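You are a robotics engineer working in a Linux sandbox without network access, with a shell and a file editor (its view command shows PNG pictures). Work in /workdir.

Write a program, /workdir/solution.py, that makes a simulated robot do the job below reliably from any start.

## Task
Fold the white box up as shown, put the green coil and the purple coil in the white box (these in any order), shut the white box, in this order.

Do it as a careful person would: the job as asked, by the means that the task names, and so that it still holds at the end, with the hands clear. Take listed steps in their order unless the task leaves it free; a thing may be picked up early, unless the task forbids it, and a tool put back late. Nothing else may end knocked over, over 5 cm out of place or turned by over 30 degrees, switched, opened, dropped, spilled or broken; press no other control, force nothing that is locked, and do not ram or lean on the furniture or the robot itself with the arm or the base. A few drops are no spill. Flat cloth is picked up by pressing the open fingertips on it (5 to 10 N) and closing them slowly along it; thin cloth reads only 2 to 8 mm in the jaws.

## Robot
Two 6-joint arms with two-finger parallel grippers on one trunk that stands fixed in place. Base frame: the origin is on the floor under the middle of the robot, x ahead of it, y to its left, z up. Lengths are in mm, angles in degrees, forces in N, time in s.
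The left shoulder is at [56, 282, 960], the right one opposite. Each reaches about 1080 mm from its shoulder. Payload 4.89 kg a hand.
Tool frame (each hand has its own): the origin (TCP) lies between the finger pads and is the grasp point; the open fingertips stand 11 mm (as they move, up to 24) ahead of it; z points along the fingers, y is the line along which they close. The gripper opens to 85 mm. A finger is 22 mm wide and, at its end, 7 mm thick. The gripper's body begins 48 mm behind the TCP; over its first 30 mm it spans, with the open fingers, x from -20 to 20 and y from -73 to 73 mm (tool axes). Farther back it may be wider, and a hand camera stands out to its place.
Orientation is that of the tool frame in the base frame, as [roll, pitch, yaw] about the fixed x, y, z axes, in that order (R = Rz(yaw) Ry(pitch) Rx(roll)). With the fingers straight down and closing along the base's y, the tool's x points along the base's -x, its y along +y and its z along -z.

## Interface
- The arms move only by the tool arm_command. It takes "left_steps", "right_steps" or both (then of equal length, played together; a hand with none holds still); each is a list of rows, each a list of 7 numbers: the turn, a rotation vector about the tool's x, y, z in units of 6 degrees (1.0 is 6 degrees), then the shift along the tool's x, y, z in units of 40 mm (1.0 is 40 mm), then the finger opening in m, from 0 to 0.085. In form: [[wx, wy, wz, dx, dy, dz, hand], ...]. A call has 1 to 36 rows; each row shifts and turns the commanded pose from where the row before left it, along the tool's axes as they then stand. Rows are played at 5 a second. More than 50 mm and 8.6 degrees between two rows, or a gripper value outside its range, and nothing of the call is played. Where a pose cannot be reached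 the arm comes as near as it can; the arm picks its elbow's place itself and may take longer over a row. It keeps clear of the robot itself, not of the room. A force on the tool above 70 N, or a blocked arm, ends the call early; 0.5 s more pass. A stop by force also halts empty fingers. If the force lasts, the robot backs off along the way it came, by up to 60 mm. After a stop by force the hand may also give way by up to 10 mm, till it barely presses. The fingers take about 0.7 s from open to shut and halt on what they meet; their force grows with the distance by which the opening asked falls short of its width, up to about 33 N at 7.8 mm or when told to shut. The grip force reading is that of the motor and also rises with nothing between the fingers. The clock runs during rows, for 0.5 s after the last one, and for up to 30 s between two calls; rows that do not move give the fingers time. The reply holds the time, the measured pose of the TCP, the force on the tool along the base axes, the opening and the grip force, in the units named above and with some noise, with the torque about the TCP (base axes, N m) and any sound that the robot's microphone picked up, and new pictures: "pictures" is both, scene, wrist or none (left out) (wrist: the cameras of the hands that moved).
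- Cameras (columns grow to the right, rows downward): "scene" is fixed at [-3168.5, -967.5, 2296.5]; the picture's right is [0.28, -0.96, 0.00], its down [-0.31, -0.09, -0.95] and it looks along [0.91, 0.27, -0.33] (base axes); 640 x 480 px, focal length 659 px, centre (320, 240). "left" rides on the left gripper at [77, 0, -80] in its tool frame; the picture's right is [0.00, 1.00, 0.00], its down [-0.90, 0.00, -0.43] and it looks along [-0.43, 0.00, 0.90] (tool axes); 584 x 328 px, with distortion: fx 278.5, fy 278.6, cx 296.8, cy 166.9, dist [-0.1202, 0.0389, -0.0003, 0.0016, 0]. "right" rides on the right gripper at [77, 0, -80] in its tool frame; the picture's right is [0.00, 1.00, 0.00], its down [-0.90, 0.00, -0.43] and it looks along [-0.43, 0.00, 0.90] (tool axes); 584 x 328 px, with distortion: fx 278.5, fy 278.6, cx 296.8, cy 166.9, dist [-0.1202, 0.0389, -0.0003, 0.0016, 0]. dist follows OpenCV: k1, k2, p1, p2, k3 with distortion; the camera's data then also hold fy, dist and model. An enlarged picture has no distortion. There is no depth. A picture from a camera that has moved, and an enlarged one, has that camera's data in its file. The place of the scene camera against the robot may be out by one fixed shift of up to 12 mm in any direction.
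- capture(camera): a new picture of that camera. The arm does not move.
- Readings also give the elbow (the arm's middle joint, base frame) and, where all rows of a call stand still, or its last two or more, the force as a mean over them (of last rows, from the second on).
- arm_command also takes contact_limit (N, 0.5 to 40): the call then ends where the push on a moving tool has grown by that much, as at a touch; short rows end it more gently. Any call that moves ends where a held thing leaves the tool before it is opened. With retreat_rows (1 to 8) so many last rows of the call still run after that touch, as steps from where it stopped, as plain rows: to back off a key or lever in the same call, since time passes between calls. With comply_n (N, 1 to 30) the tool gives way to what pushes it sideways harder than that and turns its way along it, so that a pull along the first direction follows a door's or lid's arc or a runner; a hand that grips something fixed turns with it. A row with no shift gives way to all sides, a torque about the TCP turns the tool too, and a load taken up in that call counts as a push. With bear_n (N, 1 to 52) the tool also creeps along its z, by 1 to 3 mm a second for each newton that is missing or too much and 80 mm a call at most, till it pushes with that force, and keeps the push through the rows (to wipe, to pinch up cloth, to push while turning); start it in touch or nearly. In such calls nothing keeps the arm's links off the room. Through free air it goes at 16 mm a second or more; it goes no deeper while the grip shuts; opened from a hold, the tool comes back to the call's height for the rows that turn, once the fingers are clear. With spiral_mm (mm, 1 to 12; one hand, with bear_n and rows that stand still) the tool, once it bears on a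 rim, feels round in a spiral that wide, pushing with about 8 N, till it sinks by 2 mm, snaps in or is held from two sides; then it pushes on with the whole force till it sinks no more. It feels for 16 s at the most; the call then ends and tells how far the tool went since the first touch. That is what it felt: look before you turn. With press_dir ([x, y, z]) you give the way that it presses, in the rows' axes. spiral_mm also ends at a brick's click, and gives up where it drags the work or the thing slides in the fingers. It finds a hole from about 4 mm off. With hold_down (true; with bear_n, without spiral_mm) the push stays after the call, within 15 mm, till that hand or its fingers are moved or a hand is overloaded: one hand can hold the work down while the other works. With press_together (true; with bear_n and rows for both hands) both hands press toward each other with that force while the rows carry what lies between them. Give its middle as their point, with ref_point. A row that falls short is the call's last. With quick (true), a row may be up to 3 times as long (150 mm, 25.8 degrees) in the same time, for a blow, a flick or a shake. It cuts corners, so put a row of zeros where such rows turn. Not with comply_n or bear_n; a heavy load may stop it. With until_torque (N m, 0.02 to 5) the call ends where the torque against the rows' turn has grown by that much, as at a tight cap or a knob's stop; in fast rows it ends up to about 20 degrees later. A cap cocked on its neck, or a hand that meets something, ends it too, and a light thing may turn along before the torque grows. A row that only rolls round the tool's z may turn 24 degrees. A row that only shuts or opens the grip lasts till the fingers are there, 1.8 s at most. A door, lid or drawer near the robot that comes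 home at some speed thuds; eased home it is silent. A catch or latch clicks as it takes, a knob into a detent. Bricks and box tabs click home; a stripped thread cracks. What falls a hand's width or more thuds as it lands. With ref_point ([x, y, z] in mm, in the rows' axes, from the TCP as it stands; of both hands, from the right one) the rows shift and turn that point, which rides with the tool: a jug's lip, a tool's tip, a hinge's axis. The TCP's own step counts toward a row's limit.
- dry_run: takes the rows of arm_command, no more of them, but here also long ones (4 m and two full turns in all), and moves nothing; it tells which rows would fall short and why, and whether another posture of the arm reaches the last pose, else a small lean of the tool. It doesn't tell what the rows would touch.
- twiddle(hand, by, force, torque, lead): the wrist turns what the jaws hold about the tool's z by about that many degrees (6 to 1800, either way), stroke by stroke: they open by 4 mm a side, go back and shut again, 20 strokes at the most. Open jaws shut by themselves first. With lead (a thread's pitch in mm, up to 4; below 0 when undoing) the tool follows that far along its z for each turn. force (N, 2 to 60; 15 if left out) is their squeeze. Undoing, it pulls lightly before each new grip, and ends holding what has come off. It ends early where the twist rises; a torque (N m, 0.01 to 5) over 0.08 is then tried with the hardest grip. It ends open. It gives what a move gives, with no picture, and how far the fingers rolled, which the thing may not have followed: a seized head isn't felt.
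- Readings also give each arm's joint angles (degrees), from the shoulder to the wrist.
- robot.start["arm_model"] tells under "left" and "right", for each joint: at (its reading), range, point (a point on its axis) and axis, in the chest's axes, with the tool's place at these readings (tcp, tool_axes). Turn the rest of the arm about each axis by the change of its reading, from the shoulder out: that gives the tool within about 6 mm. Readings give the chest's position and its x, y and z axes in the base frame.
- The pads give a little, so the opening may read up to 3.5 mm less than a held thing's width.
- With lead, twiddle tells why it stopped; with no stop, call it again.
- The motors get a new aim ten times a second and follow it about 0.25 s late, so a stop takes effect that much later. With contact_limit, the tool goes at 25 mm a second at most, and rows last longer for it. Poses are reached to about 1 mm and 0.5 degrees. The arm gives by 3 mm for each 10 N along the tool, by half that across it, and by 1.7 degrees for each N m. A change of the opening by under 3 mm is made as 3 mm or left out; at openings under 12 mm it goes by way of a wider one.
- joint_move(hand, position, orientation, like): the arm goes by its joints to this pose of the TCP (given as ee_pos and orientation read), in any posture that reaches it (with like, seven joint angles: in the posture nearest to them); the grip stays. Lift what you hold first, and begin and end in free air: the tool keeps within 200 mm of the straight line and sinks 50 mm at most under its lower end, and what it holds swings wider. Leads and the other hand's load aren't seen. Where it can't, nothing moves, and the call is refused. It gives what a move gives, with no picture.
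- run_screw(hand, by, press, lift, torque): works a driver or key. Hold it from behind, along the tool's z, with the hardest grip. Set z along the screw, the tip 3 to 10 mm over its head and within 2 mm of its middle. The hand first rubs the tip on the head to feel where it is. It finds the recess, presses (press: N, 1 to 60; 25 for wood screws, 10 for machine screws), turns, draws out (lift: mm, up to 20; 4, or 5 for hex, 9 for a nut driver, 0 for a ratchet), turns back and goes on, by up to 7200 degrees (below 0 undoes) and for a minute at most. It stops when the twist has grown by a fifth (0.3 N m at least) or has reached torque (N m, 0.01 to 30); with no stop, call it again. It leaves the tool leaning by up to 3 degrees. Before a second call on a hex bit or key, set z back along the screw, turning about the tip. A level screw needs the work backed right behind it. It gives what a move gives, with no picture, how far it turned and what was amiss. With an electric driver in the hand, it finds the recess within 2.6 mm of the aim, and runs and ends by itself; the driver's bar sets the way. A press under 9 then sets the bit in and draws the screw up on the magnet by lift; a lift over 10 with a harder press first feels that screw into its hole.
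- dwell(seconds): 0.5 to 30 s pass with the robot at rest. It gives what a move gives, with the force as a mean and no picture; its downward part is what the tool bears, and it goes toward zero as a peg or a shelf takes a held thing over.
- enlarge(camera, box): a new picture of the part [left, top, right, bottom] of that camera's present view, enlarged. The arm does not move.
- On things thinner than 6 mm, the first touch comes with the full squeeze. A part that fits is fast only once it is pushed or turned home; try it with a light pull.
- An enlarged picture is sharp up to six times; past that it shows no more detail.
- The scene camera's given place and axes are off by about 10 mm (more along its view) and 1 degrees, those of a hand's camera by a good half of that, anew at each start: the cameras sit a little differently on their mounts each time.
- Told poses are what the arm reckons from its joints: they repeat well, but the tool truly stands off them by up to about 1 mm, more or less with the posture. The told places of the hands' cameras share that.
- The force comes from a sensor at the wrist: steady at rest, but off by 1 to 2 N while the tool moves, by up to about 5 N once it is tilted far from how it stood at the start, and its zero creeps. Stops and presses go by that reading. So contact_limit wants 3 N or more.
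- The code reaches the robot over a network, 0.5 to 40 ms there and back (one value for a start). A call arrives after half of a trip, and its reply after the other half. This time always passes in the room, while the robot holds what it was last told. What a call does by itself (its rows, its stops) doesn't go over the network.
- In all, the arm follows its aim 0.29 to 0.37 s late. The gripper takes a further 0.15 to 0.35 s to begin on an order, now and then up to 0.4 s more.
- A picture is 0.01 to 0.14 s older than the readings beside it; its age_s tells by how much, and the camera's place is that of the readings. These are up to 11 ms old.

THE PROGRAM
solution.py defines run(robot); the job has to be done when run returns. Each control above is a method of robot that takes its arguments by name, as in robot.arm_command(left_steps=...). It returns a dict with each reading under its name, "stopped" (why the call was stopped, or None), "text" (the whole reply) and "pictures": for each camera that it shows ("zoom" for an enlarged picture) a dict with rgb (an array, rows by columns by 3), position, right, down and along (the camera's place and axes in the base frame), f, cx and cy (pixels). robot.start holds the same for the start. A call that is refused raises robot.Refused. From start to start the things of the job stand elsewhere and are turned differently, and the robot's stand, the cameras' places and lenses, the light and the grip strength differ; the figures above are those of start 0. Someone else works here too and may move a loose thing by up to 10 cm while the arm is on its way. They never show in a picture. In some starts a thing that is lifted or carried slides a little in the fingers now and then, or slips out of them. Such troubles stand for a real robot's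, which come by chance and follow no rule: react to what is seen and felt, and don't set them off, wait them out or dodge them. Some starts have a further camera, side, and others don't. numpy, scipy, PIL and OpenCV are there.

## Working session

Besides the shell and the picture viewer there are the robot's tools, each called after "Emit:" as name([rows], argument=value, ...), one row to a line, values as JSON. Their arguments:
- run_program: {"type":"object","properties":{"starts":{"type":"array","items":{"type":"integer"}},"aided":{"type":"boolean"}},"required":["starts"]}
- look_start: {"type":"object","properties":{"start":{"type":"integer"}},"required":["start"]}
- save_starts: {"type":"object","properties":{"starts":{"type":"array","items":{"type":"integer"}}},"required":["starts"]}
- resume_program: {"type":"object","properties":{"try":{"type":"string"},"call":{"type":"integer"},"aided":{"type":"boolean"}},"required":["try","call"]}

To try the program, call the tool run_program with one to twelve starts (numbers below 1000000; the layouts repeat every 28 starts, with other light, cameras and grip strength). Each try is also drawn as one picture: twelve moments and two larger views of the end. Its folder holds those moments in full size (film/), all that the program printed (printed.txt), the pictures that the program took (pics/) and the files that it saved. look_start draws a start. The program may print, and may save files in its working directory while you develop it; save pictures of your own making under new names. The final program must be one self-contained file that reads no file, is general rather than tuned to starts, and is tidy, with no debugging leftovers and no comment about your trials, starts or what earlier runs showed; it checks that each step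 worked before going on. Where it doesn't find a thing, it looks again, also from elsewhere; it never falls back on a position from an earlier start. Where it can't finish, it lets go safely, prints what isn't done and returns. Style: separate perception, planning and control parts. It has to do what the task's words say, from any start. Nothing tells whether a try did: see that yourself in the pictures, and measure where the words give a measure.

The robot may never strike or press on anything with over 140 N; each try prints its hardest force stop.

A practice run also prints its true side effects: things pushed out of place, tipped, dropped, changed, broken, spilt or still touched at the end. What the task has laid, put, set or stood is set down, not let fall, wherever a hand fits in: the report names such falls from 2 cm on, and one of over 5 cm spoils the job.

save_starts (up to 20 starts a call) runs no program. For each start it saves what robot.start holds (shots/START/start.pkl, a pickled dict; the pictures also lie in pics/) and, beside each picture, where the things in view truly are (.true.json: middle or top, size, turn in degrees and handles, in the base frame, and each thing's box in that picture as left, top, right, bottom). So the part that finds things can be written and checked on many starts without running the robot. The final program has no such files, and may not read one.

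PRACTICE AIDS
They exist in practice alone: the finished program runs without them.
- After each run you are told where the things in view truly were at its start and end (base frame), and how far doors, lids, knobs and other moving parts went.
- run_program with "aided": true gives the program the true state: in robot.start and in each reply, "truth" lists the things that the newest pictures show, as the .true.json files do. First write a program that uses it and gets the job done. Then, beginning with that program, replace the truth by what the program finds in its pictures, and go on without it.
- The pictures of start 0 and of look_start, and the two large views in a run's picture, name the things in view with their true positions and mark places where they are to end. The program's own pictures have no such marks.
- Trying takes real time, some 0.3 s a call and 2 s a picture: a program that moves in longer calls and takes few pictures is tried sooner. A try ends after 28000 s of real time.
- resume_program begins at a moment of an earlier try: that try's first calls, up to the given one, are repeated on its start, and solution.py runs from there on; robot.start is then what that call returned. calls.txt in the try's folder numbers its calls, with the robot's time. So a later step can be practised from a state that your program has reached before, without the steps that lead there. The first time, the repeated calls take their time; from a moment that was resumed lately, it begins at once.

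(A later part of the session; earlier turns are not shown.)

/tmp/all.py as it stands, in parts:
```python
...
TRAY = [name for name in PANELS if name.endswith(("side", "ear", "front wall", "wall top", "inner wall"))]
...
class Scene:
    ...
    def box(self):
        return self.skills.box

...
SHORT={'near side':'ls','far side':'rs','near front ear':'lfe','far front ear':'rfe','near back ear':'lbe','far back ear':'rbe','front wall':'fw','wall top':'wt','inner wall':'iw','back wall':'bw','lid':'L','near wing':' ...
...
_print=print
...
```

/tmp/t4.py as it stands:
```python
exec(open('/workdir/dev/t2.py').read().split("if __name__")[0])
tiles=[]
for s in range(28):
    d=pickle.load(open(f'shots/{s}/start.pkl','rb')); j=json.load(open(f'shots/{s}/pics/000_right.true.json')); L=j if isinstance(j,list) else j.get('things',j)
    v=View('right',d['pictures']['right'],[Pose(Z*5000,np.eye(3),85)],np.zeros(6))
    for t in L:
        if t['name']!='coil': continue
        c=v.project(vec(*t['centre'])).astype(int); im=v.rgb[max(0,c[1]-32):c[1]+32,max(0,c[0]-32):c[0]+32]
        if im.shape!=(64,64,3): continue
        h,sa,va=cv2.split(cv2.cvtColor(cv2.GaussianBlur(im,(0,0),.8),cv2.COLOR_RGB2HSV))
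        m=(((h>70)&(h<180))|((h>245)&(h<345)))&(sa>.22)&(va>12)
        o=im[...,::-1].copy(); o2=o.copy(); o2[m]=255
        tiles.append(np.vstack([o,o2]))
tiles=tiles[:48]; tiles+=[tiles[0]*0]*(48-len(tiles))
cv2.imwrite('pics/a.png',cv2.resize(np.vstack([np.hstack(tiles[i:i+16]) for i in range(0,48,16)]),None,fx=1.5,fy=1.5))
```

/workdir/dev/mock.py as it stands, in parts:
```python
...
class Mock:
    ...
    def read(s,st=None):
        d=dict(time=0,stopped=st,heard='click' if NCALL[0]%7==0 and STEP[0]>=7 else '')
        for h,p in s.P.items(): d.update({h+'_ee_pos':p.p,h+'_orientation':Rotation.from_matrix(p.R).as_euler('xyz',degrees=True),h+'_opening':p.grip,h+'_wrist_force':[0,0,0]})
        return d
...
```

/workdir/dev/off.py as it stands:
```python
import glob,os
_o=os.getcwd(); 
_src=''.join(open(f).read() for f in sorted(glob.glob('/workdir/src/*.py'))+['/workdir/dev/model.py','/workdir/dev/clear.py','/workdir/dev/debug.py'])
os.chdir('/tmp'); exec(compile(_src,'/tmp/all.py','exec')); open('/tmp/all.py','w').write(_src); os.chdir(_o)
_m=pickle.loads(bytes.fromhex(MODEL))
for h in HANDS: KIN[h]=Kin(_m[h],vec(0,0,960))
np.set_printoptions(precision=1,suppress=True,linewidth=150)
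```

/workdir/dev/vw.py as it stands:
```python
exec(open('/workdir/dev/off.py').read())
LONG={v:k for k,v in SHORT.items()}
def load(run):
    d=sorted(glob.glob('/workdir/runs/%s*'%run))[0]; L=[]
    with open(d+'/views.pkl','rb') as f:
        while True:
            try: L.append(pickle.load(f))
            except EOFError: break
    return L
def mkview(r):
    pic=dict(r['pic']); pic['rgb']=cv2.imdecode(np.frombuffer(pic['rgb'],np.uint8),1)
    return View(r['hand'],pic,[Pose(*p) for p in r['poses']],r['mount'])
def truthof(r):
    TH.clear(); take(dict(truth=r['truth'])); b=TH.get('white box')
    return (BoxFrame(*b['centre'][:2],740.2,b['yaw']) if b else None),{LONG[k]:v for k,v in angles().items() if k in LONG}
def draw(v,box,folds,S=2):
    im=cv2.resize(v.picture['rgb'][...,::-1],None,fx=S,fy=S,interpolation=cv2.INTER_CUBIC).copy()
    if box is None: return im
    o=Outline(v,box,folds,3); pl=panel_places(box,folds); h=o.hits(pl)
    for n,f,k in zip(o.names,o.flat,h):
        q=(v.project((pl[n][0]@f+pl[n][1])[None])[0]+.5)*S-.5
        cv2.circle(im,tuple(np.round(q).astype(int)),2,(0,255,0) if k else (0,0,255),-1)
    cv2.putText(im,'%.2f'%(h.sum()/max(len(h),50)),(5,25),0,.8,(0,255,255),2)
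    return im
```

View /workdir/runs/057_start12/film.png

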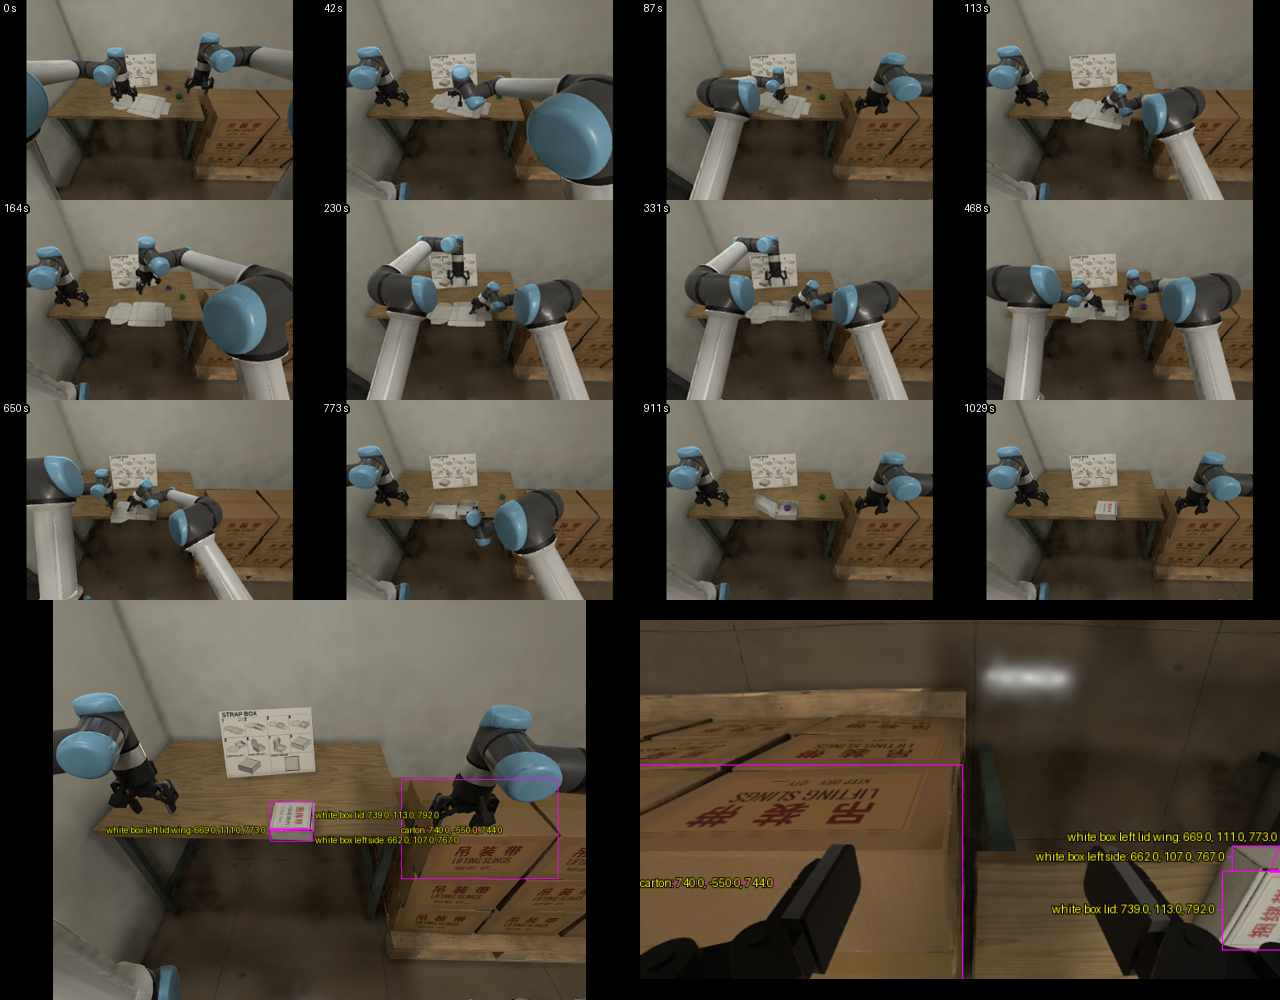

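```bash
cd /workdir && sed -n '228,298p' runs/057_start25/log.txt | grep -v "^rise\|^park" | cut -c1-165; for k in 0 1 9 11 12; do echo "-- $k"; grep "SEE.*/\|PRINT\|poor" runs/057_start$k/log.txt | sed 's/SEE \[[^]]*\] //; s/err //' | cut -c1-150; done
```

```text
raise_front:920 #238 t=561 R p[687.0,-108.5,767.9] e[0.1,-0.8,0.6] F[0.4,1.1,-0.2] o0.0 | oF[-1.8,4.1,34.6]  
raise_front:921 #239 t=567 R p[690.9,42.4,838.1] e[-0.5,-0.5,1.1] F[0.6,-1.2,2.5] o0.0 | oF[-1.5,3.6,34.3]  
raise_front:923 #240 t=570 R p[687.8,-83.3,801.0] e[0.2,-0.6,0.3] F[0.6,0.8,-0.7] o0.0 | oF[-1.6,4.0,34.9]  
look:579 #241 t=572 R p[687.2,-83.5,979.8] e[-0.6,-0.2,0.3] F[0.0,1.2,-0.8] o0.0 | oF[-1.3,3.5,34.1]  
look:580 #242 t=576 R p[700.6,20.7,988.7] e[-0.4,-0.1,-0.3] F[-0.0,0.8,-0.2] o84.8 | oF[-1.3,3.4,34.5]  
  SEE [694.0,101.8,739.5] y-1.8 err [-1.0,0.8,-0.5] 0.2 sup0.81 fw89/47 iw65/18
== STEP 7 roll and lock the front wall call 243
hold_back_ears:928 #245 t=582 L p[691.8,133.1,844.6] e[-2.1,-1.7,-14.9] F[0.9,-0.2,0.7] o0.0 | oF[0.0,0.6,0.4]  
hold_back_ears:928 #246 t=583 L p[691.7,133.1,859.4] e[-0.1,0.0,-0.1] F[0.6,0.6,-0.2] o0.0 | oF[-0.1,0.9,0.4]  
hold_back_ears:928 #247 t=585 L p[696.9,177.6,859.4] e[0.6,-0.2,-0.1] F[1.2,0.0,-0.1] o85.0 | oF[0.1,0.8,0.4]  
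hold_back_ears:928 #248 t=588 L p[696.8,177.5,814.5] e[0.5,-0.3,0.0] F[-0.1,0.2,0.4] o85.0 | oF[0.2,0.8,0.2]  
hold_back_ears:929 #249 t=590 L p[697.1,177.3,802.5] e[0.8,-0.5,-12.0] F[0.4,0.7,3.1] o85.0 | oF[0.1,0.6,0.3]  
hold_back_ears:930 #250 t=594 L p[697.7,177.9,802.3] e[0.6,0.6,-0.2] F[-2.4,2.2,19.9] o76.0 | oF[0.3,0.5,0.1]  
catch_front:958 #251 t=598 R p[664.2,-2.3,859.7] e[1.4,-0.5,0.2] F[1.0,1.2,-1.0] o84.8 | oF[-2.4,1.5,21.0]  
catch_front:958 #252 t=601 R p[663.9,-3.0,792.9] e[1.1,-1.2,1.3] F[0.1,-0.6,2.7] o84.8 | oF[-1.9,1.9,20.2]  
catch_front:959 #254 t=607 R p[664.7,31.6,791.6] e[0.9,-0.5,1.9] F[4.0,0.0,5.3] o48.4 | oF[1.7,1.0,3.5]  
roll_front:964 #256 t=612 R p[665.1,33.1,796.4] e[1.3,1.2,8.3] F[0.8,4.1,10.8] o36.0 | oF[1.2,0.7,1.3]  
roll_front:964 #257 t=615 R p[665.4,33.3,795.9] e[1.6,2.2,8.9] F[0.9,7.3,20.0] o29.5 | oF[1.4,-0.8,4.9]  
roll_front:964 #258 t=618 R p[665.3,35.6,798.6] e[1.5,5.1,12.8] F[-1.4,15.3,25.5] o23.2 | oF[1.6,-3.8,4.9]  
roll_front:964 #259 t=620 R p[665.1,34.6,800.3] e[1.4,4.8,15.1] F[-2.5,12.3,31.7] o18.8 | oF[2.9,-1.0,4.8]  
lock_front:981 #260 t=623 R p[665.6,36.4,802.2] e[1.9,6.6,17.0] F[0.2,0.9,2.0] o18.8 | oF[0.2,0.3,0.4]  
lock_front:982 #261 t=626 R p[646.6,27.2,789.2] e[1.6,-3.0,0.9] F[3.0,-5.3,8.4] o17.2 | oF[-0.5,1.6,7.4]  
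lock_front:985 #262 t=628 R p[646.8,26.3,790.6] e[1.8,-3.9,2.3] F[3.9,-6.3,9.3] o6.4 | oF[-1.0,3.2,6.0]  
lock_front:990 #263 t=629 L p[697.0,177.8,836.7] e[-0.1,-1.1,-2.8] F[0.8,0.4,-0.8] o72.8 | oF[1.5,-0.7,5.9]  
lock_front:990 #264 t=631 L p[711.0,34.8,838.8] e[-0.8,2.6,-0.7] F[-0.7,9.9,0.8] o0.0 | oF[0.2,-7.5,4.0]  
lock_front:990 #265 t=633 L p[711.3,32.5,839.2] e[-0.5,0.3,-0.3] F[-2.2,12.0,-0.7] o0.0 | oF[0.5,-10.2,5.0]  
lock_front:990 #266 t=634 L p[712.6,30.6,836.1] e[0.0,0.0,0.0] F[0.1,4.6,1.6] o0.0 | oF[-0.1,-1.9,3.0] row 1 (left hand): F changed by as much as was ask 
  PRINT Trying again: the left hand was stopped: stopped in row 1 (left hand): the force on the tool changed by as much as was asked; the commanded pose now lies on 
withdraw:752 #269 t=642 R p[646.0,24.7,785.8] e[-0.2,-0.1,-1.6] F[0.8,0.4,2.8] o20.9 | oF[0.8,-0.1,-0.6]  
look:580 #272 t=652 L p[743.4,142.0,980.8] e[-0.3,0.2,1.2] F[0.3,0.1,-0.1] o85.0 | oF[0.3,1.0,0.4]  
   poor fit 0.09
   poor fit 0.17
  SEE [665.9,149.4,739.5] y-4.4 err [-0.1,0.4,-1.5] 0.6 sup0.75 ls88/87 rs70/70 fw26/32 wt43/38 iw70/17
drag:775 #274 t=660 L p[669.6,199.4,860.1] e[-0.1,0.2,0.6] F[0.4,0.4,0.8] o0.0 | oF[0.3,1.0,0.4]  
drag:775 #275 t=664 L p[669.8,199.7,777.0] e[0.1,0.5,1.0] F[0.4,-0.2,0.3] o0.0 | oF[0.3,0.4,0.4]  
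drag:776 #276 t=667 L p[669.8,199.5,766.4] e[0.1,0.3,-9.6] F[-1.2,1.3,10.7] o0.0 | oF[0.4,0.7,0.5]  
drag:778 #277 t=670 L p[696.1,143.5,766.5] e[0.4,1.7,0.1] F[-2.1,5.8,13.7] o0.0 | oF[0.2,0.7,0.4]  
drag:779 #278 t=671 L p[695.8,142.1,852.8] e[-0.3,-1.4,-6.7] F[1.0,0.3,-0.6] o0.0 | oF[0.5,0.5,0.3]  
drag:779 #279 t=672 L p[695.7,142.3,859.8] e[-0.1,0.2,0.3] F[0.4,0.8,-1.0] o0.0 | oF[-0.1,0.4,0.3]  
look:579 #280 t=674 L p[695.9,140.9,979.2] e[0.2,-1.4,-0.3] F[0.5,0.4,-0.7] o0.0 | oF[0.3,0.5,0.3]  
look:580 #281 t=676 L p[740.0,140.2,979.2] e[0.3,0.2,-0.4] F[-0.4,0.4,0.2] o85.0 | oF[0.3,0.8,0.2]  
  SEE [692.0,97.8,739.5] y-3.3 err [0.0,0.8,-1.5] -0.3 sup0.79 
hold_back_ears:928 #283 t=681 L p[696.2,173.6,860.2] e[-0.2,-0.0,0.7] F[0.7,-0.4,0.1] o85.0 | oF[0.5,0.7,0.2]  
hold_back_ears:928 #284 t=684 L p[696.2,173.8,815.3] e[-0.2,0.2,0.8] F[0.6,0.5,-0.3] o85.0 | oF[0.8,0.4,0.7]  
hold_back_ears:929 #285 t=686 L p[696.8,173.9,801.1] e[0.4,0.3,-13.4] F[0.2,0.2,2.5] o85.0 | oF[0.4,0.7,0.2]  
hold_back_ears:930 #286 t=689 L p[695.3,173.4,777.5] e[-1.5,-0.5,-23.6] F[-2.7,0.6,8.7] o77.1 | oF[0.5,0.7,0.2]  
catch_front:958 #287 t=693 R p[657.2,-4.7,859.5] e[-0.8,0.2,0.0] F[1.3,0.7,-0.8] o85.0 | oF[-6.6,0.5,19.1]  
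catch_front:958 #288 t=696 R p[656.8,-4.2,791.8] e[-1.2,0.7,0.2] F[1.0,1.6,-0.9] o85.0 | oF[-5.5,1.0,18.3]  
catch_front:959 #289 t=701 R p[660.2,26.6,795.3] e[0.2,-2.3,5.6] F[-1.9,-8.3,11.7] o48.9 | oF[1.1,8.6,20.1]  
roll_front:964 #290 t=704 R p[660.7,30.4,802.7] e[0.8,1.7,14.6] F[-0.8,1.1,27.8] o39.6 | oF[3.1,7.6,19.1]  
roll_front:964 #291 t=706 R p[661.1,36.0,809.0] e[1.2,8.1,22.0] F[0.1,16.9,40.1] o29.5 | oF[2.9,6.9,20.0]  
roll_front:964 #292 t=708 R p[661.6,40.1,813.0] e[1.7,12.8,27.2] F[0.8,26.6,47.0] o21.6 | oF[2.5,1.2,19.7]  
roll_front:964 #293 t=710 R p[661.8,42.9,814.9] e[2.0,16.3,29.7] F[-0.8,33.1,52.4] o15.5 | oF[2.3,-3.6,19.0]  
lock_front:981 #294 t=713 R p[661.8,39.5,814.6] e[2.0,12.9,29.4] F[-1.7,24.6,53.0] o21.1 | oF[2.1,-3.9,18.9]  
lock_front:982 #296 t=717 R p[641.3,27.1,788.2] e[0.2,-0.4,-0.1] F[1.1,0.4,0.8] o17.2 | oF[1.3,-3.0,20.1]  
lock_front:985 #297 t=719 R p[641.0,26.9,788.5] e[-0.1,-0.6,0.2] F[1.5,0.6,0.8] o0.0 | oF[1.3,-3.0,20.3]  
lock_front:990 #298 t=720 L p[694.3,173.7,829.7] e[-3.0,1.2,-9.8] F[1.1,0.0,-0.5] o74.3 | oF[1.6,0.3,0.8]  
lock_front:990 #299 t=721 L p[694.9,173.7,839.7] e[0.6,0.0,0.2] F[0.3,0.2,-0.8] o74.1 | oF[1.8,0.5,0.8]  
lock_front:990 #300 t=723 L p[707.9,27.7,840.2] e[-0.1,-0.0,0.7] F[-0.2,0.2,-0.5] o0.0 | oF[1.5,0.1,0.9]  
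lock_front:990 #301 t=724 L p[707.7,28.0,828.9] e[-0.3,0.3,0.9] F[0.5,0.5,-0.4] o0.0 | oF[1.0,0.7,0.7]  
bear_on_top:975 #302 t=726 L p[707.6,27.7,822.6] e[-0.5,-0.1,0.6] F[-0.2,0.8,0.5] o0.0 | oF[1.4,0.5,0.8]  
bear_on_top:975 #303 t=727 L p[708.0,27.6,816.3] e[-0.1,-0.4,0.3] F[0.1,0.2,-0.1] o0.0 | oF[1.4,0.5,0.8]  
bear_on_top:975 #304 t=729 L p[708.0,27.8,810.5] e[-0.1,-0.3,0.5] F[0.0,0.4,1.0] o0.0 | oF[1.4,0.6,0.8]  
bear_on_top:975 #305 t=731 L p[708.1,27.7,804.5] e[0.0,-0.5,0.5] F[0.4,0.2,0.3] o0.0 | oF[1.4,0.5,0.9]  
bear_on_top:975 #306 t=732 L p[708.1,27.6,798.8] e[-0.1,-0.6,0.8] F[0.5,0.5,0.1] o0.0 | oF[1.4,0.6,0.9]  
bear_on_top:975 #307 t=734 L p[708.1,27.7,792.8] e[-0.2,-0.6,0.8] F[0.3,0.4,0.3] o0.0 | oF[1.4,0.6,0.9]  
-- 0
  y-0.0 [0.6,0.5,0.4] -0.0 sup0.89 rs87/86
  y-1.5 [0.6,0.8,0.4] -0.5 sup0.90 ls88/87
  y-1.7 [0.5,0.8,0.4] 0.3 sup0.86 ls83/82 rs82/81 lbe95/86 rbe85/85
  y-2.2 [-0.4,-0.2,0.4] -0.2 sup0.84 ls82/81 rs81/80 lfe84/87 rfe90/86
  y-2.4 [-0.9,0.6,0.4] -0.4 sup0.89 fw47/47 iw25/17
  y-3.3 [-1.8,1.6,-0.6] -0.3 sup0.86 lf71/70
  y-2.2 [0.1,1.2,-0.6] -0.2 sup0.84 rlw98/96
   poor fit 0.62
   poor fit 0.52
  y-3.3 [0.7,0.8,-0.6] -0.3 sup0.88 llw98/97
  y-4.3 [-1.3,-0.3,0.4] -0.3 sup0.78 bw43/40 L-5/0
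  y-4.3 [-1.0,-1.0,0.4] -0.3 sup0.76 bw44/40
  y-4.3 [-0.8,-0.7,0.4] -0.3 sup0.80 bw44/40
  y-4.2 [0.2,-0.6,0.4] -0.2 sup0.94 bw87/88 L93/91 lf90/89
  PRINT The box is folded, holds both coils and is shut.
-- 1
  y1.7 [-0.4,-0.6,-1.3] -0.3 sup0.99 rs88/87
  y0.3 [-0.6,-0.3,-1.3] 0.3 sup0.96 ls88/87
  y-0.1 [-1.3,-0.6,-1.3] -0.1 sup0.98 ls83/82 rs83/83 lbe84/87 rbe84/85
  y-0.6 [-1.1,0.0,-1.3] 0.4 sup0.89 ls82/81 rs81/81 lfe75/87 rfe84/86
  y-0.6 [-0.8,0.4,-1.3] 0.4 sup0.93 fw47/47 iw24/17
  y-0.4 [-0.8,-0.2,-2.3] -0.4 sup0.94 lf71/71
  y0.2 [-0.7,0.3,-2.3] 0.2 sup0.90 rlw100/99
   poor fit 0.45
   poor fit 0.48
   poor fit 0.45
   poor fit 0.47
   poor fit 0.45
   poor fit 0.47
   poor fit 0.63
   poor fit 0.63
   poor fit 0.61
   poor fit 0.63
   poor fit 0.61
   poor fit 0.63
  y-0.4 [-0.2,0.0,-2.3] 0.6 sup0.79 llw98/97
  y-0.8 [-0.9,-0.9,-1.3] 0.2 sup0.90 bw43/41 L-4/0
  PRINT Trying again: the coil slipped out of the jaws.
  y-0.5 [-1.3,-1.1,-1.3] 0.5 sup0.88 bw43/41
  y-0.3 [-0.8,-1.1,-1.3] 0.7 sup0.89 bw44/41
  y-0.4 [0.1,-0.8,-1.3] -0.4 sup0.82 bw87/88 L98/93 lf47/86
  PRINT The box is folded, holds both coils and is shut.
-- 9
  y-2.1 [-0.4,0.3,-0.8] -0.1 sup0.96 rs87/86
  y-3.3 [-0.3,0.3,-0.8] -0.3 sup0.95 ls87/87
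  y-3.6 [-0.1,0.3,-0.8] 0.4 sup0.92 ls82/81 rs82/81 lbe90/87 rbe90/85
  y-4.4 [0.0,-0.2,-0.8] -0.4 sup0.80 ls81/81 rs81/81 lfe84/88 rfe92/85
  y-4.3 [-0.4,0.4,-0.8] -0.3 sup0.82 fw48/47 iw23/16
  y-4.1 [-0.2,1.2,-1.8] -0.1 sup0.81 lf72/71
  y-3.8 [-0.7,0.4,-1.8] 0.2 sup0.97 rlw98/98
  y-5.0 [-0.7,0.4,-1.8] 0.0 sup0.88 llw95/97
  y-5.7 [-1.4,-0.6,-0.8] -0.7 sup0.79 bw41/40 L-3/0
  y-5.8 [-0.9,0.1,-0.8] -0.8 sup0.84 bw41/40
  y-5.8 [-2.0,-0.0,-0.8] -0.8 sup0.80 bw41/40
  y-5.9 [0.6,-0.8,-0.8] 0.1 sup0.80 bw86/88 L97/93 lf51/87
  PRINT The box is folded, holds both coils and is shut.
-- 11
  y0.3 [0.2,0.5,-0.6] 0.3 sup0.94 rs87/86
  y-0.8 [0.8,1.0,-0.6] 0.2 sup0.92 ls88/87
  y-1.1 [0.6,0.2,-0.6] -0.1 sup0.87 ls83/82 rs82/82 lbe95/87 rbe87/86
  y-1.9 [0.5,0.2,-0.6] 0.1 sup0.89 ls82/81 rs81/81 lfe84/87 rfe84/87
  y-1.8 [0.0,1.0,-0.6] 0.2 sup0.89 fw47/47 iw25/18
  y-1.9 [-0.6,1.5,-1.6] 0.1 sup0.82 lf72/71
  y-0.9 [0.3,1.7,-1.6] 0.1 sup0.97 rlw99/98
   poor fit 0.57
   poor fit 0.48
   poor fit 0.55
   poor fit 0.45
   poor fit 0.55
   poor fit 0.45
   poor fit 0.61
   poor fit 0.53
   poor fit 0.61
   poor fit 0.52
   poor fit 0.61
   poor fit 0.52
  y-1.7 [0.9,1.1,-1.6] 0.3 sup0.74 llw97/96
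  y-1.9 [0.9,0.3,-0.6] 0.1 sup0.90 bw43/40 L-3/0
  y-1.7 [0.6,-0.2,-0.6] 0.3 sup0.87 bw42/40
  y-2.1 [-0.3,-0.6,-0.6] -0.1 sup0.77 bw42/39
  PRINT Trying again: the left hand was stopped: stopped in row 5 (right hand): the force on the tool passed its limit at 70 N (the readings are from 
   poor fit 0.46
  y-2.3 [0.3,0.3,-0.6] -0.3 sup0.82 bw48/46 L23/25
  y-2.2 [1.1,0.4,-0.6] -0.2 sup0.95 bw86/88 L94/92 lf55/88
  PRINT The box is folded, holds both coils and is shut.
-- 12
  y0.7 [0.4,0.3,-0.2] 0.7 sup0.96 rs87/87
  y-0.5 [0.9,1.1,-0.2] 0.5 sup0.94 ls87/87
  y-0.8 [0.9,0.5,-0.2] 0.2 sup0.89 ls83/82 rs82/81 lbe85/86 rbe84/85
  y-1.7 [0.2,-0.1,-0.2] 0.3 sup0.81 ls82/81 rs81/81 lfe84/88 rfe84/86
  y-1.7 [-0.1,0.2,-0.2] 0.3 sup0.79 fw48/47 iw23/16
  y-1.4 [1.2,1.8,-1.2] 0.6 sup0.95 lf72/72
  y-0.6 [1.0,1.5,-1.2] 0.4 sup0.88 rlw99/98
  y-1.3 [1.6,1.1,-1.2] 0.7 sup0.76 llw98/96
  y-1.1 [1.0,0.2,-0.2] -0.1 sup0.90 bw44/40 L-5/0
  y-1.1 [0.2,0.1,-0.2] -0.1 sup0.91 bw44/40
  y-1.1 [0.5,0.3,-0.2] -0.1 sup0.89 bw44/40
  y-1.1 [1.0,-0.5,-0.2] -0.1 sup0.97 bw86/88 L95/93 lf53/87
  PRINT The box is folded, holds both coils and is shut.
```

```bash
cd /workdir && cat dev/t4.py dev/t6.py; awk '/== STEP 13/{f=1} f' runs/057_start11/log.txt | grep -v "^rise\|^park" | head -32 | cut -c1-150;  awk '/== STEP 13/{f=1} f' runs/057_start12/log.txt | grep "tuck" | head -16 | cut -c1-150
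```

```text
exec(open('/workdir/dev/vw.py').read())
ims=[]; run=sys.argv[1]; want=[int(x) for x in sys.argv[2:]]
L=load(run); f={n:90 for n in PANELS if n.endswith(('side','ear','front wall','inner wall','top'))} if os.environ.get('TRAY') else {}; box=None
for i,r in enumerate(L):
    b,g=truthof(r); f.update(g); box=b or box
    if not want: _print(i,r['n'],r['hand'],end='; ')
    if i not in want: continue
    v=mkview(r); s=_fit([v],box,f,[]); _print(run,i,r['n'],'%.2f'%s.support,s.box.origin-box.origin,'%.1f'%(s.box.yaw-box.yaw),' '.join('%s%.0f/%.0f'%(SHORT[n],s.folds[n],f[n]) for n in f if f[n]>5))
    ims.append(draw(v,s.box,s.folds))
if want:
    ims+=[ims[0]*0]*(len(ims)%2)
    cv2.imwrite('pics/a.png',cv2.resize(np.vstack([np.hstack(ims[i:i+2]) for i in range(0,len(ims),2)]),None,fx=.7,fy=.7,interpolation=cv2.INTER_AREA))
# replay the looks that measured folds: python3 dev/t6.py RUN...
exec(open('/workdir/dev/vw.py').read())
import multiprocessing as mp
EXP={'ls':88,'rs':88,'fw':46,'iw':22,'lf':73,'llw':97,'rlw':97,'bw':41,'L':0}
def job(a):
    run,i,names=a; L=load(run); f={}; box=None
    for r in L[:i+1]:
        prev=dict(f); b,g=truthof(r); f.update(g); box=b or box
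    if f.get('wall top',0)>75: f.update({n:90 for n in TRAY if 'front ear' in n})
    known=dict(f); loose=set(LONG[n] for n in names)
    for n in names:
        known[LONG[n]]=EXP.get(n,84)
        if n in('ls','rs'):
            for e in('front','back'):
                k=LONG[n].replace('side',e+' ear')
                if f.get(k,0)<5: known[k]=EARS
    loose=[n for n in PANELS if n in loose]; v=mkview(L[i]); box=BoxFrame(*(box.origin+(3,-2,0)),box.yaw+1.5)
    s=_fit([v],box,known,loose); s=_fit([v],s.box,search_folds(v,s.box,known,loose),loose)
    return '%s %d sup%.2f '%(run,i,s.support)+' '.join('%s%.0f/%.0f%s'%(SHORT[n],s.folds[n],f.get(n,-99),'*'*int(abs(s.folds[n]-f.get(n,0))>8)) for n in loose)
EARS=-15; J=[]
for run in sys.argv[1:]:
    L=load(run); ns=[r['n'] for r in L]; n=0
    for line in open(sorted(glob.glob('/workdir/runs/%s*'%run))[-1]+'/log.txt') if 0 else open('/workdir/runs/%s/log.txt'%run):
        m=re.search(r' #(\d+) ',line)
        if m: n=int(m.group(1))
        if 'SEE' in line:
            names=re.findall(r' ([a-zA-Z]+)-?\d+/',line)
            if names and n+1 in ns: J.append((run,ns.index(n+1),names))
seen=set(); J=[j for j in J if (j[0],tuple(j[2])) not in seen and not seen.add((j[0],tuple(j[2])))]
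_load=load
def load(run):
    L=[]
    with open('/workdir/runs/%s/views.pkl'%run,'rb') as f:
        while True:
            try: L.append(pickle.load(f))
            except EOFError: return L
with mp.Pool(2) as p:
    for s in p.imap(job,J): _print(s)
== STEP 13 shut the box call 378
clamp_front:863 #380 t=931 R p[603.5,35.5,859.6] e[-1.8,0.5,0.2] F[-1.4,-0.2,1.2] o30.0 | oF[-0.2,-0.9,0.0]  
clamp_front:863 #381 t=934 R p[604.2,35.1,788.2] e[-1.1,0.1,0.0] F[-1.2,0.3,1.3] o30.0 | oF[-0.2,-1.0,0.1]  
clamp_front:864 #382 t=936 R p[604.2,35.1,788.2] e[-1.1,0.1,0.0] F[-1.1,0.2,1.4] o9.6 | oF[-0.2,-0.9,0.1]  
bring_lid_over:1073 #383 t=938 L p[664.3,366.6,950.3] e[0.2,-0.3,0.9] F[-1.9,-0.7,0.9] o0.0 | oF[-0.7,0.5,1.2]  
bring_lid_over:1073 #384 t=944 L p[664.8,366.9,836.9] e[0.7,0.0,0.9] F[-1.8,-0.6,0.6] o0.0 | oF[-0.5,0.5,0.8]  
bring_lid_over:1074 #385 t=949 L p[655.0,97.6,893.8] e[0.6,0.2,0.8] F[-1.5,0.3,1.5] o0.0 | oF[-1.0,-0.5,0.8]  
bring_lid_over:1076 #386 t=951 L p[657.0,142.9,859.8] e[1.0,0.6,1.9] F[-1.8,-0.5,2.7] o0.0 | oF[-1.1,-0.6,1.0]  
bring_lid_over:1077 #387 t=954 L p[657.6,174.3,831.9] e[0.5,0.7,1.3] F[-1.8,-0.5,2.2] o80.3 | oF[-1.1,-0.4,1.1]  
bring_lid_over:1078 #388 t=955 L p[657.5,170.6,823.2] e[0.0,0.0,0.0] F[-2.3,-0.4,1.4] o80.0 | oF[-2.2,-1.0,0.6] row 5 (right hand): F passed its limit
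  PRINT Trying again: the left hand was stopped: stopped in row 5 (right hand): the force on the tool passed its limit at 70 N (the readings are from 
withdraw:752 #391 t=962 R p[604.2,35.0,788.1] e[0.0,-0.1,0.0] F[-1.3,0.4,0.9] o27.6 | oF[0.0,-1.3,-0.4]  
look:580 #394 t=971 L p[703.5,146.2,978.4] e[-1.1,-0.2,-1.1] F[-0.4,-2.1,0.4] o85.0 | oF[-0.8,0.7,0.8]  
   poor fit 0.46
  SEE [654.3,106.3,739.4] y-2.3 err [0.3,0.3,-0.6] -0.3 sup0.82 bw48/46 L23/25
clamp_front:863 #397 t=980 R p[603.5,34.7,857.9] e[-1.1,-0.5,-1.5] F[-1.0,-0.2,1.0] o30.4 | oF[-0.1,-1.3,-0.1]  
clamp_front:863 #398 t=981 R p[604.5,35.7,859.6] e[-0.1,0.5,0.2] F[-1.1,-0.1,0.9] o30.4 | oF[0.0,-1.4,-0.1]  
clamp_front:863 #399 t=984 R p[604.8,35.8,788.5] e[0.2,0.6,0.3] F[-0.7,-0.1,1.6] o30.4 | oF[0.0,-1.7,0.1]  
clamp_front:864 #400 t=986 R p[604.8,35.8,788.4] e[0.2,0.6,0.2] F[-0.7,0.1,1.5] o9.6 | oF[0.0,-1.4,-0.1]  
bring_lid_over:1073 #401 t=989 L p[662.6,310.6,950.0] e[0.1,-1.2,0.6] F[-2.1,-0.1,0.1] o0.0 | oF[-0.7,0.2,1.4]  
bring_lid_over:1073 #402 t=992 L p[662.4,310.6,893.9] e[-0.1,-1.2,0.5] F[-2.0,-0.7,0.7] o0.0 | oF[-0.5,0.4,1.2]  
bring_lid_over:1074 #403 t=997 L p[654.1,96.6,894.7] e[0.2,-0.7,1.7] F[-1.9,0.1,1.2] o0.0 | oF[-1.1,-0.4,1.5]  
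bring_lid_over:1076 #404 t=999 L p[655.4,141.4,859.6] e[-0.3,-0.8,1.7] F[-1.7,-0.6,1.7] o0.0 | oF[-1.3,-0.4,1.3]  
bring_lid_over:1077 #405 t=1002 L p[657.1,172.7,832.0] e[0.2,-0.9,1.4] F[-2.0,-0.5,2.0] o80.3 | oF[-1.2,-0.5,1.2]  
bring_lid_over:1078 #406 t=1004 L p[656.9,165.9,817.7] e[0.3,-0.2,2.4] F[-3.1,1.6,2.0] o80.3 | oF[-1.6,-1.6,1.1]  
unclamp_front:870 #407 t=1006 R p[604.6,35.0,787.8] e[0.0,-0.2,-0.4] F[-1.8,-0.8,0.2] o30.4 | oF[-2.7,0.9,1.9]  
unclamp_front:871 #408 t=1008 R p[551.7,37.0,833.2] e[0.7,-0.3,0.0] F[-1.1,0.4,0.5] o30.4 | oF[-3.0,0.0,1.2]  
tuck_flap:1084 #409 t=1009 R p[547.3,-62.3,833.1] e[0.3,0.3,-0.1] F[-0.9,0.6,0.9] o30.4 | oF[-3.1,0.5,1.2]  
tuck_flap:1085 #410 t=1012 R p[649.6,-29.7,776.8] e[0.8,0.3,0.4] F[-1.6,-1.8,-0.9] o0.0 | oF[-3.8,0.2,1.2]  
tuck_flap:1086 #411 t=1014 R p[650.8,7.2,776.6] e[0.5,0.2,0.2] F[-1.1,-2.0,-0.7] o0.0 | oF[-3.2,0.0,1.2]  
tuck_flap:1087 #412 t=1017 L p[655.8,160.4,810.4] e[-0.7,-0.9,0.3] F[-1.9,0.1,2.0] o74.4 | oF[-1.1,-2.6,-0.6]  
tuck_flap:1088 #413 t=1019 R p[649.9,4.6,836.4] e[-0.3,-0.3,0.0] F[-1.2,-2.0,-0.9] o0.0 | oF[-1.9,0.0,1.4]  
tuck_flap:1084 #399 t=984 R p[637.3,-64.9,833.5] e[0.5,-0.0,-0.1] F[-2.1,0.4,0.3] o30.4 | oF[-1.4,-0.2,-1.7]  
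tuck_flap:1085 #400 t=987 R p[739.1,-30.6,777.1] e[1.2,-0.4,0.2] F[-1.0,0.5,-1.0] o0.0 | oF[-1.2,-0.6,-1.8]  
tuck_flap:1086 #401 t=990 R p[739.4,5.7,777.3] e[0.8,-1.1,0.4] F[-0.8,-0.8,-0.6] o0.0 | oF[-1.1,-0.4,-1.8]  
tuck_flap:1087 #402 t=992 L p[742.1,160.8,811.4] e[0.5,-0.4,0.9] F[-0.8,0.0,-0.4] o74.1 | oF[-0.8,-0.1,-0.4]  
tuck_flap:1088 #403 t=994 R p[739.4,4.7,837.5] e[0.8,-0.1,0.7] F[-1.1,0.1,-1.1] o0.0 | oF[-0.6,-0.6,-0.8]  
tuck_flap:1089 #404 t=997 R p[739.7,24.6,825.1] e[0.7,-0.9,0.6] F[-0.6,-1.0,-0.7] o0.0 | oF[-1.0,0.7,-0.6]  
tuck_flap:1090 #405 t=998 R p[739.7,25.2,818.2] e[0.7,-0.6,0.8] F[-0.8,-1.1,0.2] o0.0 | oF[-1.0,0.5,-1.7]  
tuck_flap:1092 #406 t=999 L p[741.9,160.6,810.1] e[0.3,1.1,1.8] F[-1.5,1.4,1.8] o74.1 | oF[-0.8,-1.3,-1.5]  
tuck_flap:1092 #407 t=1001 L p[742.6,158.7,808.6] e[1.1,1.0,2.9] F[-0.7,3.0,4.2] o71.5 | oF[-0.9,-3.1,-2.8]  
tuck_flap:1093 #409 t=1003 R p[736.7,-75.4,819.2] e[-0.4,-0.2,0.3] F[-0.8,0.5,-0.5] o0.0 | oF[-0.8,0.0,-0.1]  
tuck_flap:1095 #410 t=1004 L p[741.7,157.6,805.5] e[0.2,0.6,1.0] F[-0.6,-0.3,1.1] o70.4 | oF[-0.6,0.7,-0.4]  
tuck_flap:1095 #411 t=1005 L p[741.6,155.9,802.9] e[0.1,-0.2,0.0] F[-0.4,0.2,0.6] o67.6 | oF[-0.6,0.7,-0.4]  
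tuck_flap:1095 #412 t=1007 L p[741.6,155.8,802.8] e[0.1,0.2,0.4] F[-0.6,-0.1,1.3] o67.6 | oF[-0.6,0.7,-0.4]  
tuck_flap:1097 #414 t=1015 L p[740.9,158.5,817.1] e[-0.6,-0.1,-0.3] F[-0.3,0.2,-0.8] o67.2 | oF[-0.8,0.6,-0.6]  
```

```bash
cd /workdir && cat dev/vw.py; python3 dev/t4.py 057_start25; echo; python3 dev/t4.py 057_start11; echo; grep -n -B3 "poor fit 0.57" runs/057_start11/log.txt | head -5 | cut -c1-100
```

```text
exec(open('/workdir/dev/off.py').read())
LONG={v:k for k,v in SHORT.items()}
def load(run):
    d=sorted(glob.glob('/workdir/runs/%s*'%run))[0]; L=[]
    with open(d+'/views.pkl','rb') as f:
        while True:
            try: L.append(pickle.load(f))
            except EOFError: break
    return L
def mkview(r):
    pic=dict(r['pic']); pic['rgb']=cv2.imdecode(np.frombuffer(pic['rgb'],np.uint8),1)
    return View(r['hand'],pic,[Pose(*p) for p in r['poses']],r['mount'])
def truthof(r):
    TH.clear(); take(dict(truth=r['truth'])); b=TH.get('white box')
    return (BoxFrame(*b['centre'][:2],740.2,b['yaw']) if b else None),{LONG[k]:v for k,v in angles().items() if k in LONG}
def draw(v,box,folds,S=2):
    im=cv2.resize(v.picture['rgb'][...,::-1],None,fx=S,fy=S,interpolation=cv2.INTER_CUBIC).copy()
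    if box is None: return im
    o=Outline(v,box,folds,3); pl=panel_places(box,folds); h=o.hits(pl)
    for n,f,k in zip(o.names,o.flat,h):
        q=(v.project((pl[n][0]@f+pl[n][1])[None])[0]+.5)*S-.5
        cv2.circle(im,tuple(np.round(q).astype(int)),2,(0,255,0) if k else (0,0,255),-1)
    cv2.putText(im,'%.2f'%(h.sum()/max(len(h),50)),(5,25),0,.8,(0,255,255),2)
    return im
0 5 left; 1 6 right; 2 9 left; 3 11 left; 4 13 left; 5 15 left; 6 19 right; 7 21 right; 8 23 right; 9 25 right; 10 30 right; 11 33 right; 12 43 left; 13 47 right; 14 50 right; 15 60 left; 16 69 left; 17 85 left; 18 94 left; 19 111 left; 20 113 left; 21 115 left; 22 117 left; 23 119 left; 24 123 right; 25 125 right; 26 127 right; 27 129 right; 28 133 right; 29 135 right; 30 141 left; 31 160 left; 32 167 left; 33 182 left; 34 190 left; 35 205 left; 36 214 right; 37 229 right; 38 243 right; 39 273 left; 40 282 left; 41 396 left; 42 405 left; 43 518 left; 
0 5 left; 1 6 right; 2 9 left; 3 11 left; 4 13 left; 5 15 left; 6 19 right; 7 21 right; 8 23 right; 9 25 right; 10 29 right; 11 32 right; 12 42 left; 13 51 left; 14 67 left; 15 69 left; 16 71 left; 17 73 left; 18 75 left; 19 79 right; 20 81 right; 21 83 right; 22 85 right; 23 89 right; 24 91 right; 25 96 left; 26 99 left; 27 112 left; 28 126 left; 29 133 left; 30 148 left; 31 156 left; 32 171 left; 33 180 right; 34 195 right; 35 209 right; 36 249 left; 37 256 left; 38 270 left; 39 284 left; 40 299 left; 41 302 left; 42 304 left; 43 311 left; 44 344 left; 45 348 right; 46 351 right; 47 361 left; 48 365 right; 49 368 right; 50 378 left; 51 395 left; 52 428 left; 
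285-fold:855 #296 t=711 L p[563.4,333.1,858.6] e[-0.8,0.0,-0.8] F[-0.5,-1.0,0.1] o0.0 | oF[-0.1,-3.6
286-look:579 #297 t=713 L p[563.4,333.4,967.8] e[0.0,0.3,0.3] F[-0.3,-1.2,-0.4] o0.0 | oF[-0.1,-3.5,
287-look:580 #298 t=715 L p[750.1,408.8,967.9] e[0.7,-0.9,0.4] F[-0.5,-2.7,0.9] o85.0 | oF[-0.5,-3.5
288:   poor fit 0.57
```

```bash
cd /workdir && cat > dev/t7.py <<'E'
# python3 dev/t7.py RUN:idx ... -> overlays with true state, cropped; truth accumulated from earlier views
exec(open('/workdir/dev/vw.py').read())
ims=[]
for a in sys.argv[1:]:
    run,i=a.split(':'); L=load(run); f={}; box=None
    for r in L[:int(i)+1]:
        b,g=truthof(r); f.update(g); box=b or box
    if f.get('wall top',0)>75: f.update({n:90 for n in TRAY if 'front ear' in n})
    v=mkview(r); s=_fit([v],box,f,[]); _print(a,'%.2f'%s.support,s.box.origin-box.origin,' '.join('%s%.0f'%(SHORT[n],f[n]) for n in f if abs(f[n])>5))
    ims.append(draw(v,s.box,s.folds))
ims+=[ims[0]*0]*(len(ims)%2)
cv2.imwrite('/workdir/pics/a.png',cv2.resize(np.vstack([np.hstack(ims[i:i+2]) for i in range(0,len(ims),2)]),None,fx=.66,fy=.66,interpolation=cv2.INTER_AREA))
E
python3 dev/t7.py 057_start25:38 057_start11:35 057_start11:40 057_start11:41 057_start11:42 057_start11:39
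```

```text
057_start25:38 0.81 [-1.3  0.6  0. ] lbe87 ls81 rbe86 rs80 fw47 lfe88 wt5 rfe86 iw18
057_start11:35 0.86 [-0.2  0.6  0. ] lbe87 ls81 lfe87 rs80 rbe86 fw47 wt6 rfe87 iw18
057_start11:40 0.75 [0.7 0.3 0. ] lbe87 ls90 llw96 lfe90 rs90 rbe86 fw89 wt90 rfe90 rlw98 lf71 iw90
057_start11:41 0.61 [1.  0.6 0. ] lbe87 ls90 llw96 lfe90 rs90 rbe86 fw89 wt90 rfe90 rlw98 lf71 iw90
057_start11:42 0.76 [0.9 0.4 0. ] lbe87 ls90 llw96 lfe90 rs90 rbe86 fw89 wt90 rfe90 rlw98 lf71 iw90
057_start11:39 0.97 [-0.1  1.3  0. ] lbe87 ls90 lfe90 rs90 rbe86 fw89 wt90 rfe90 rlw98 lf71 iw90
```

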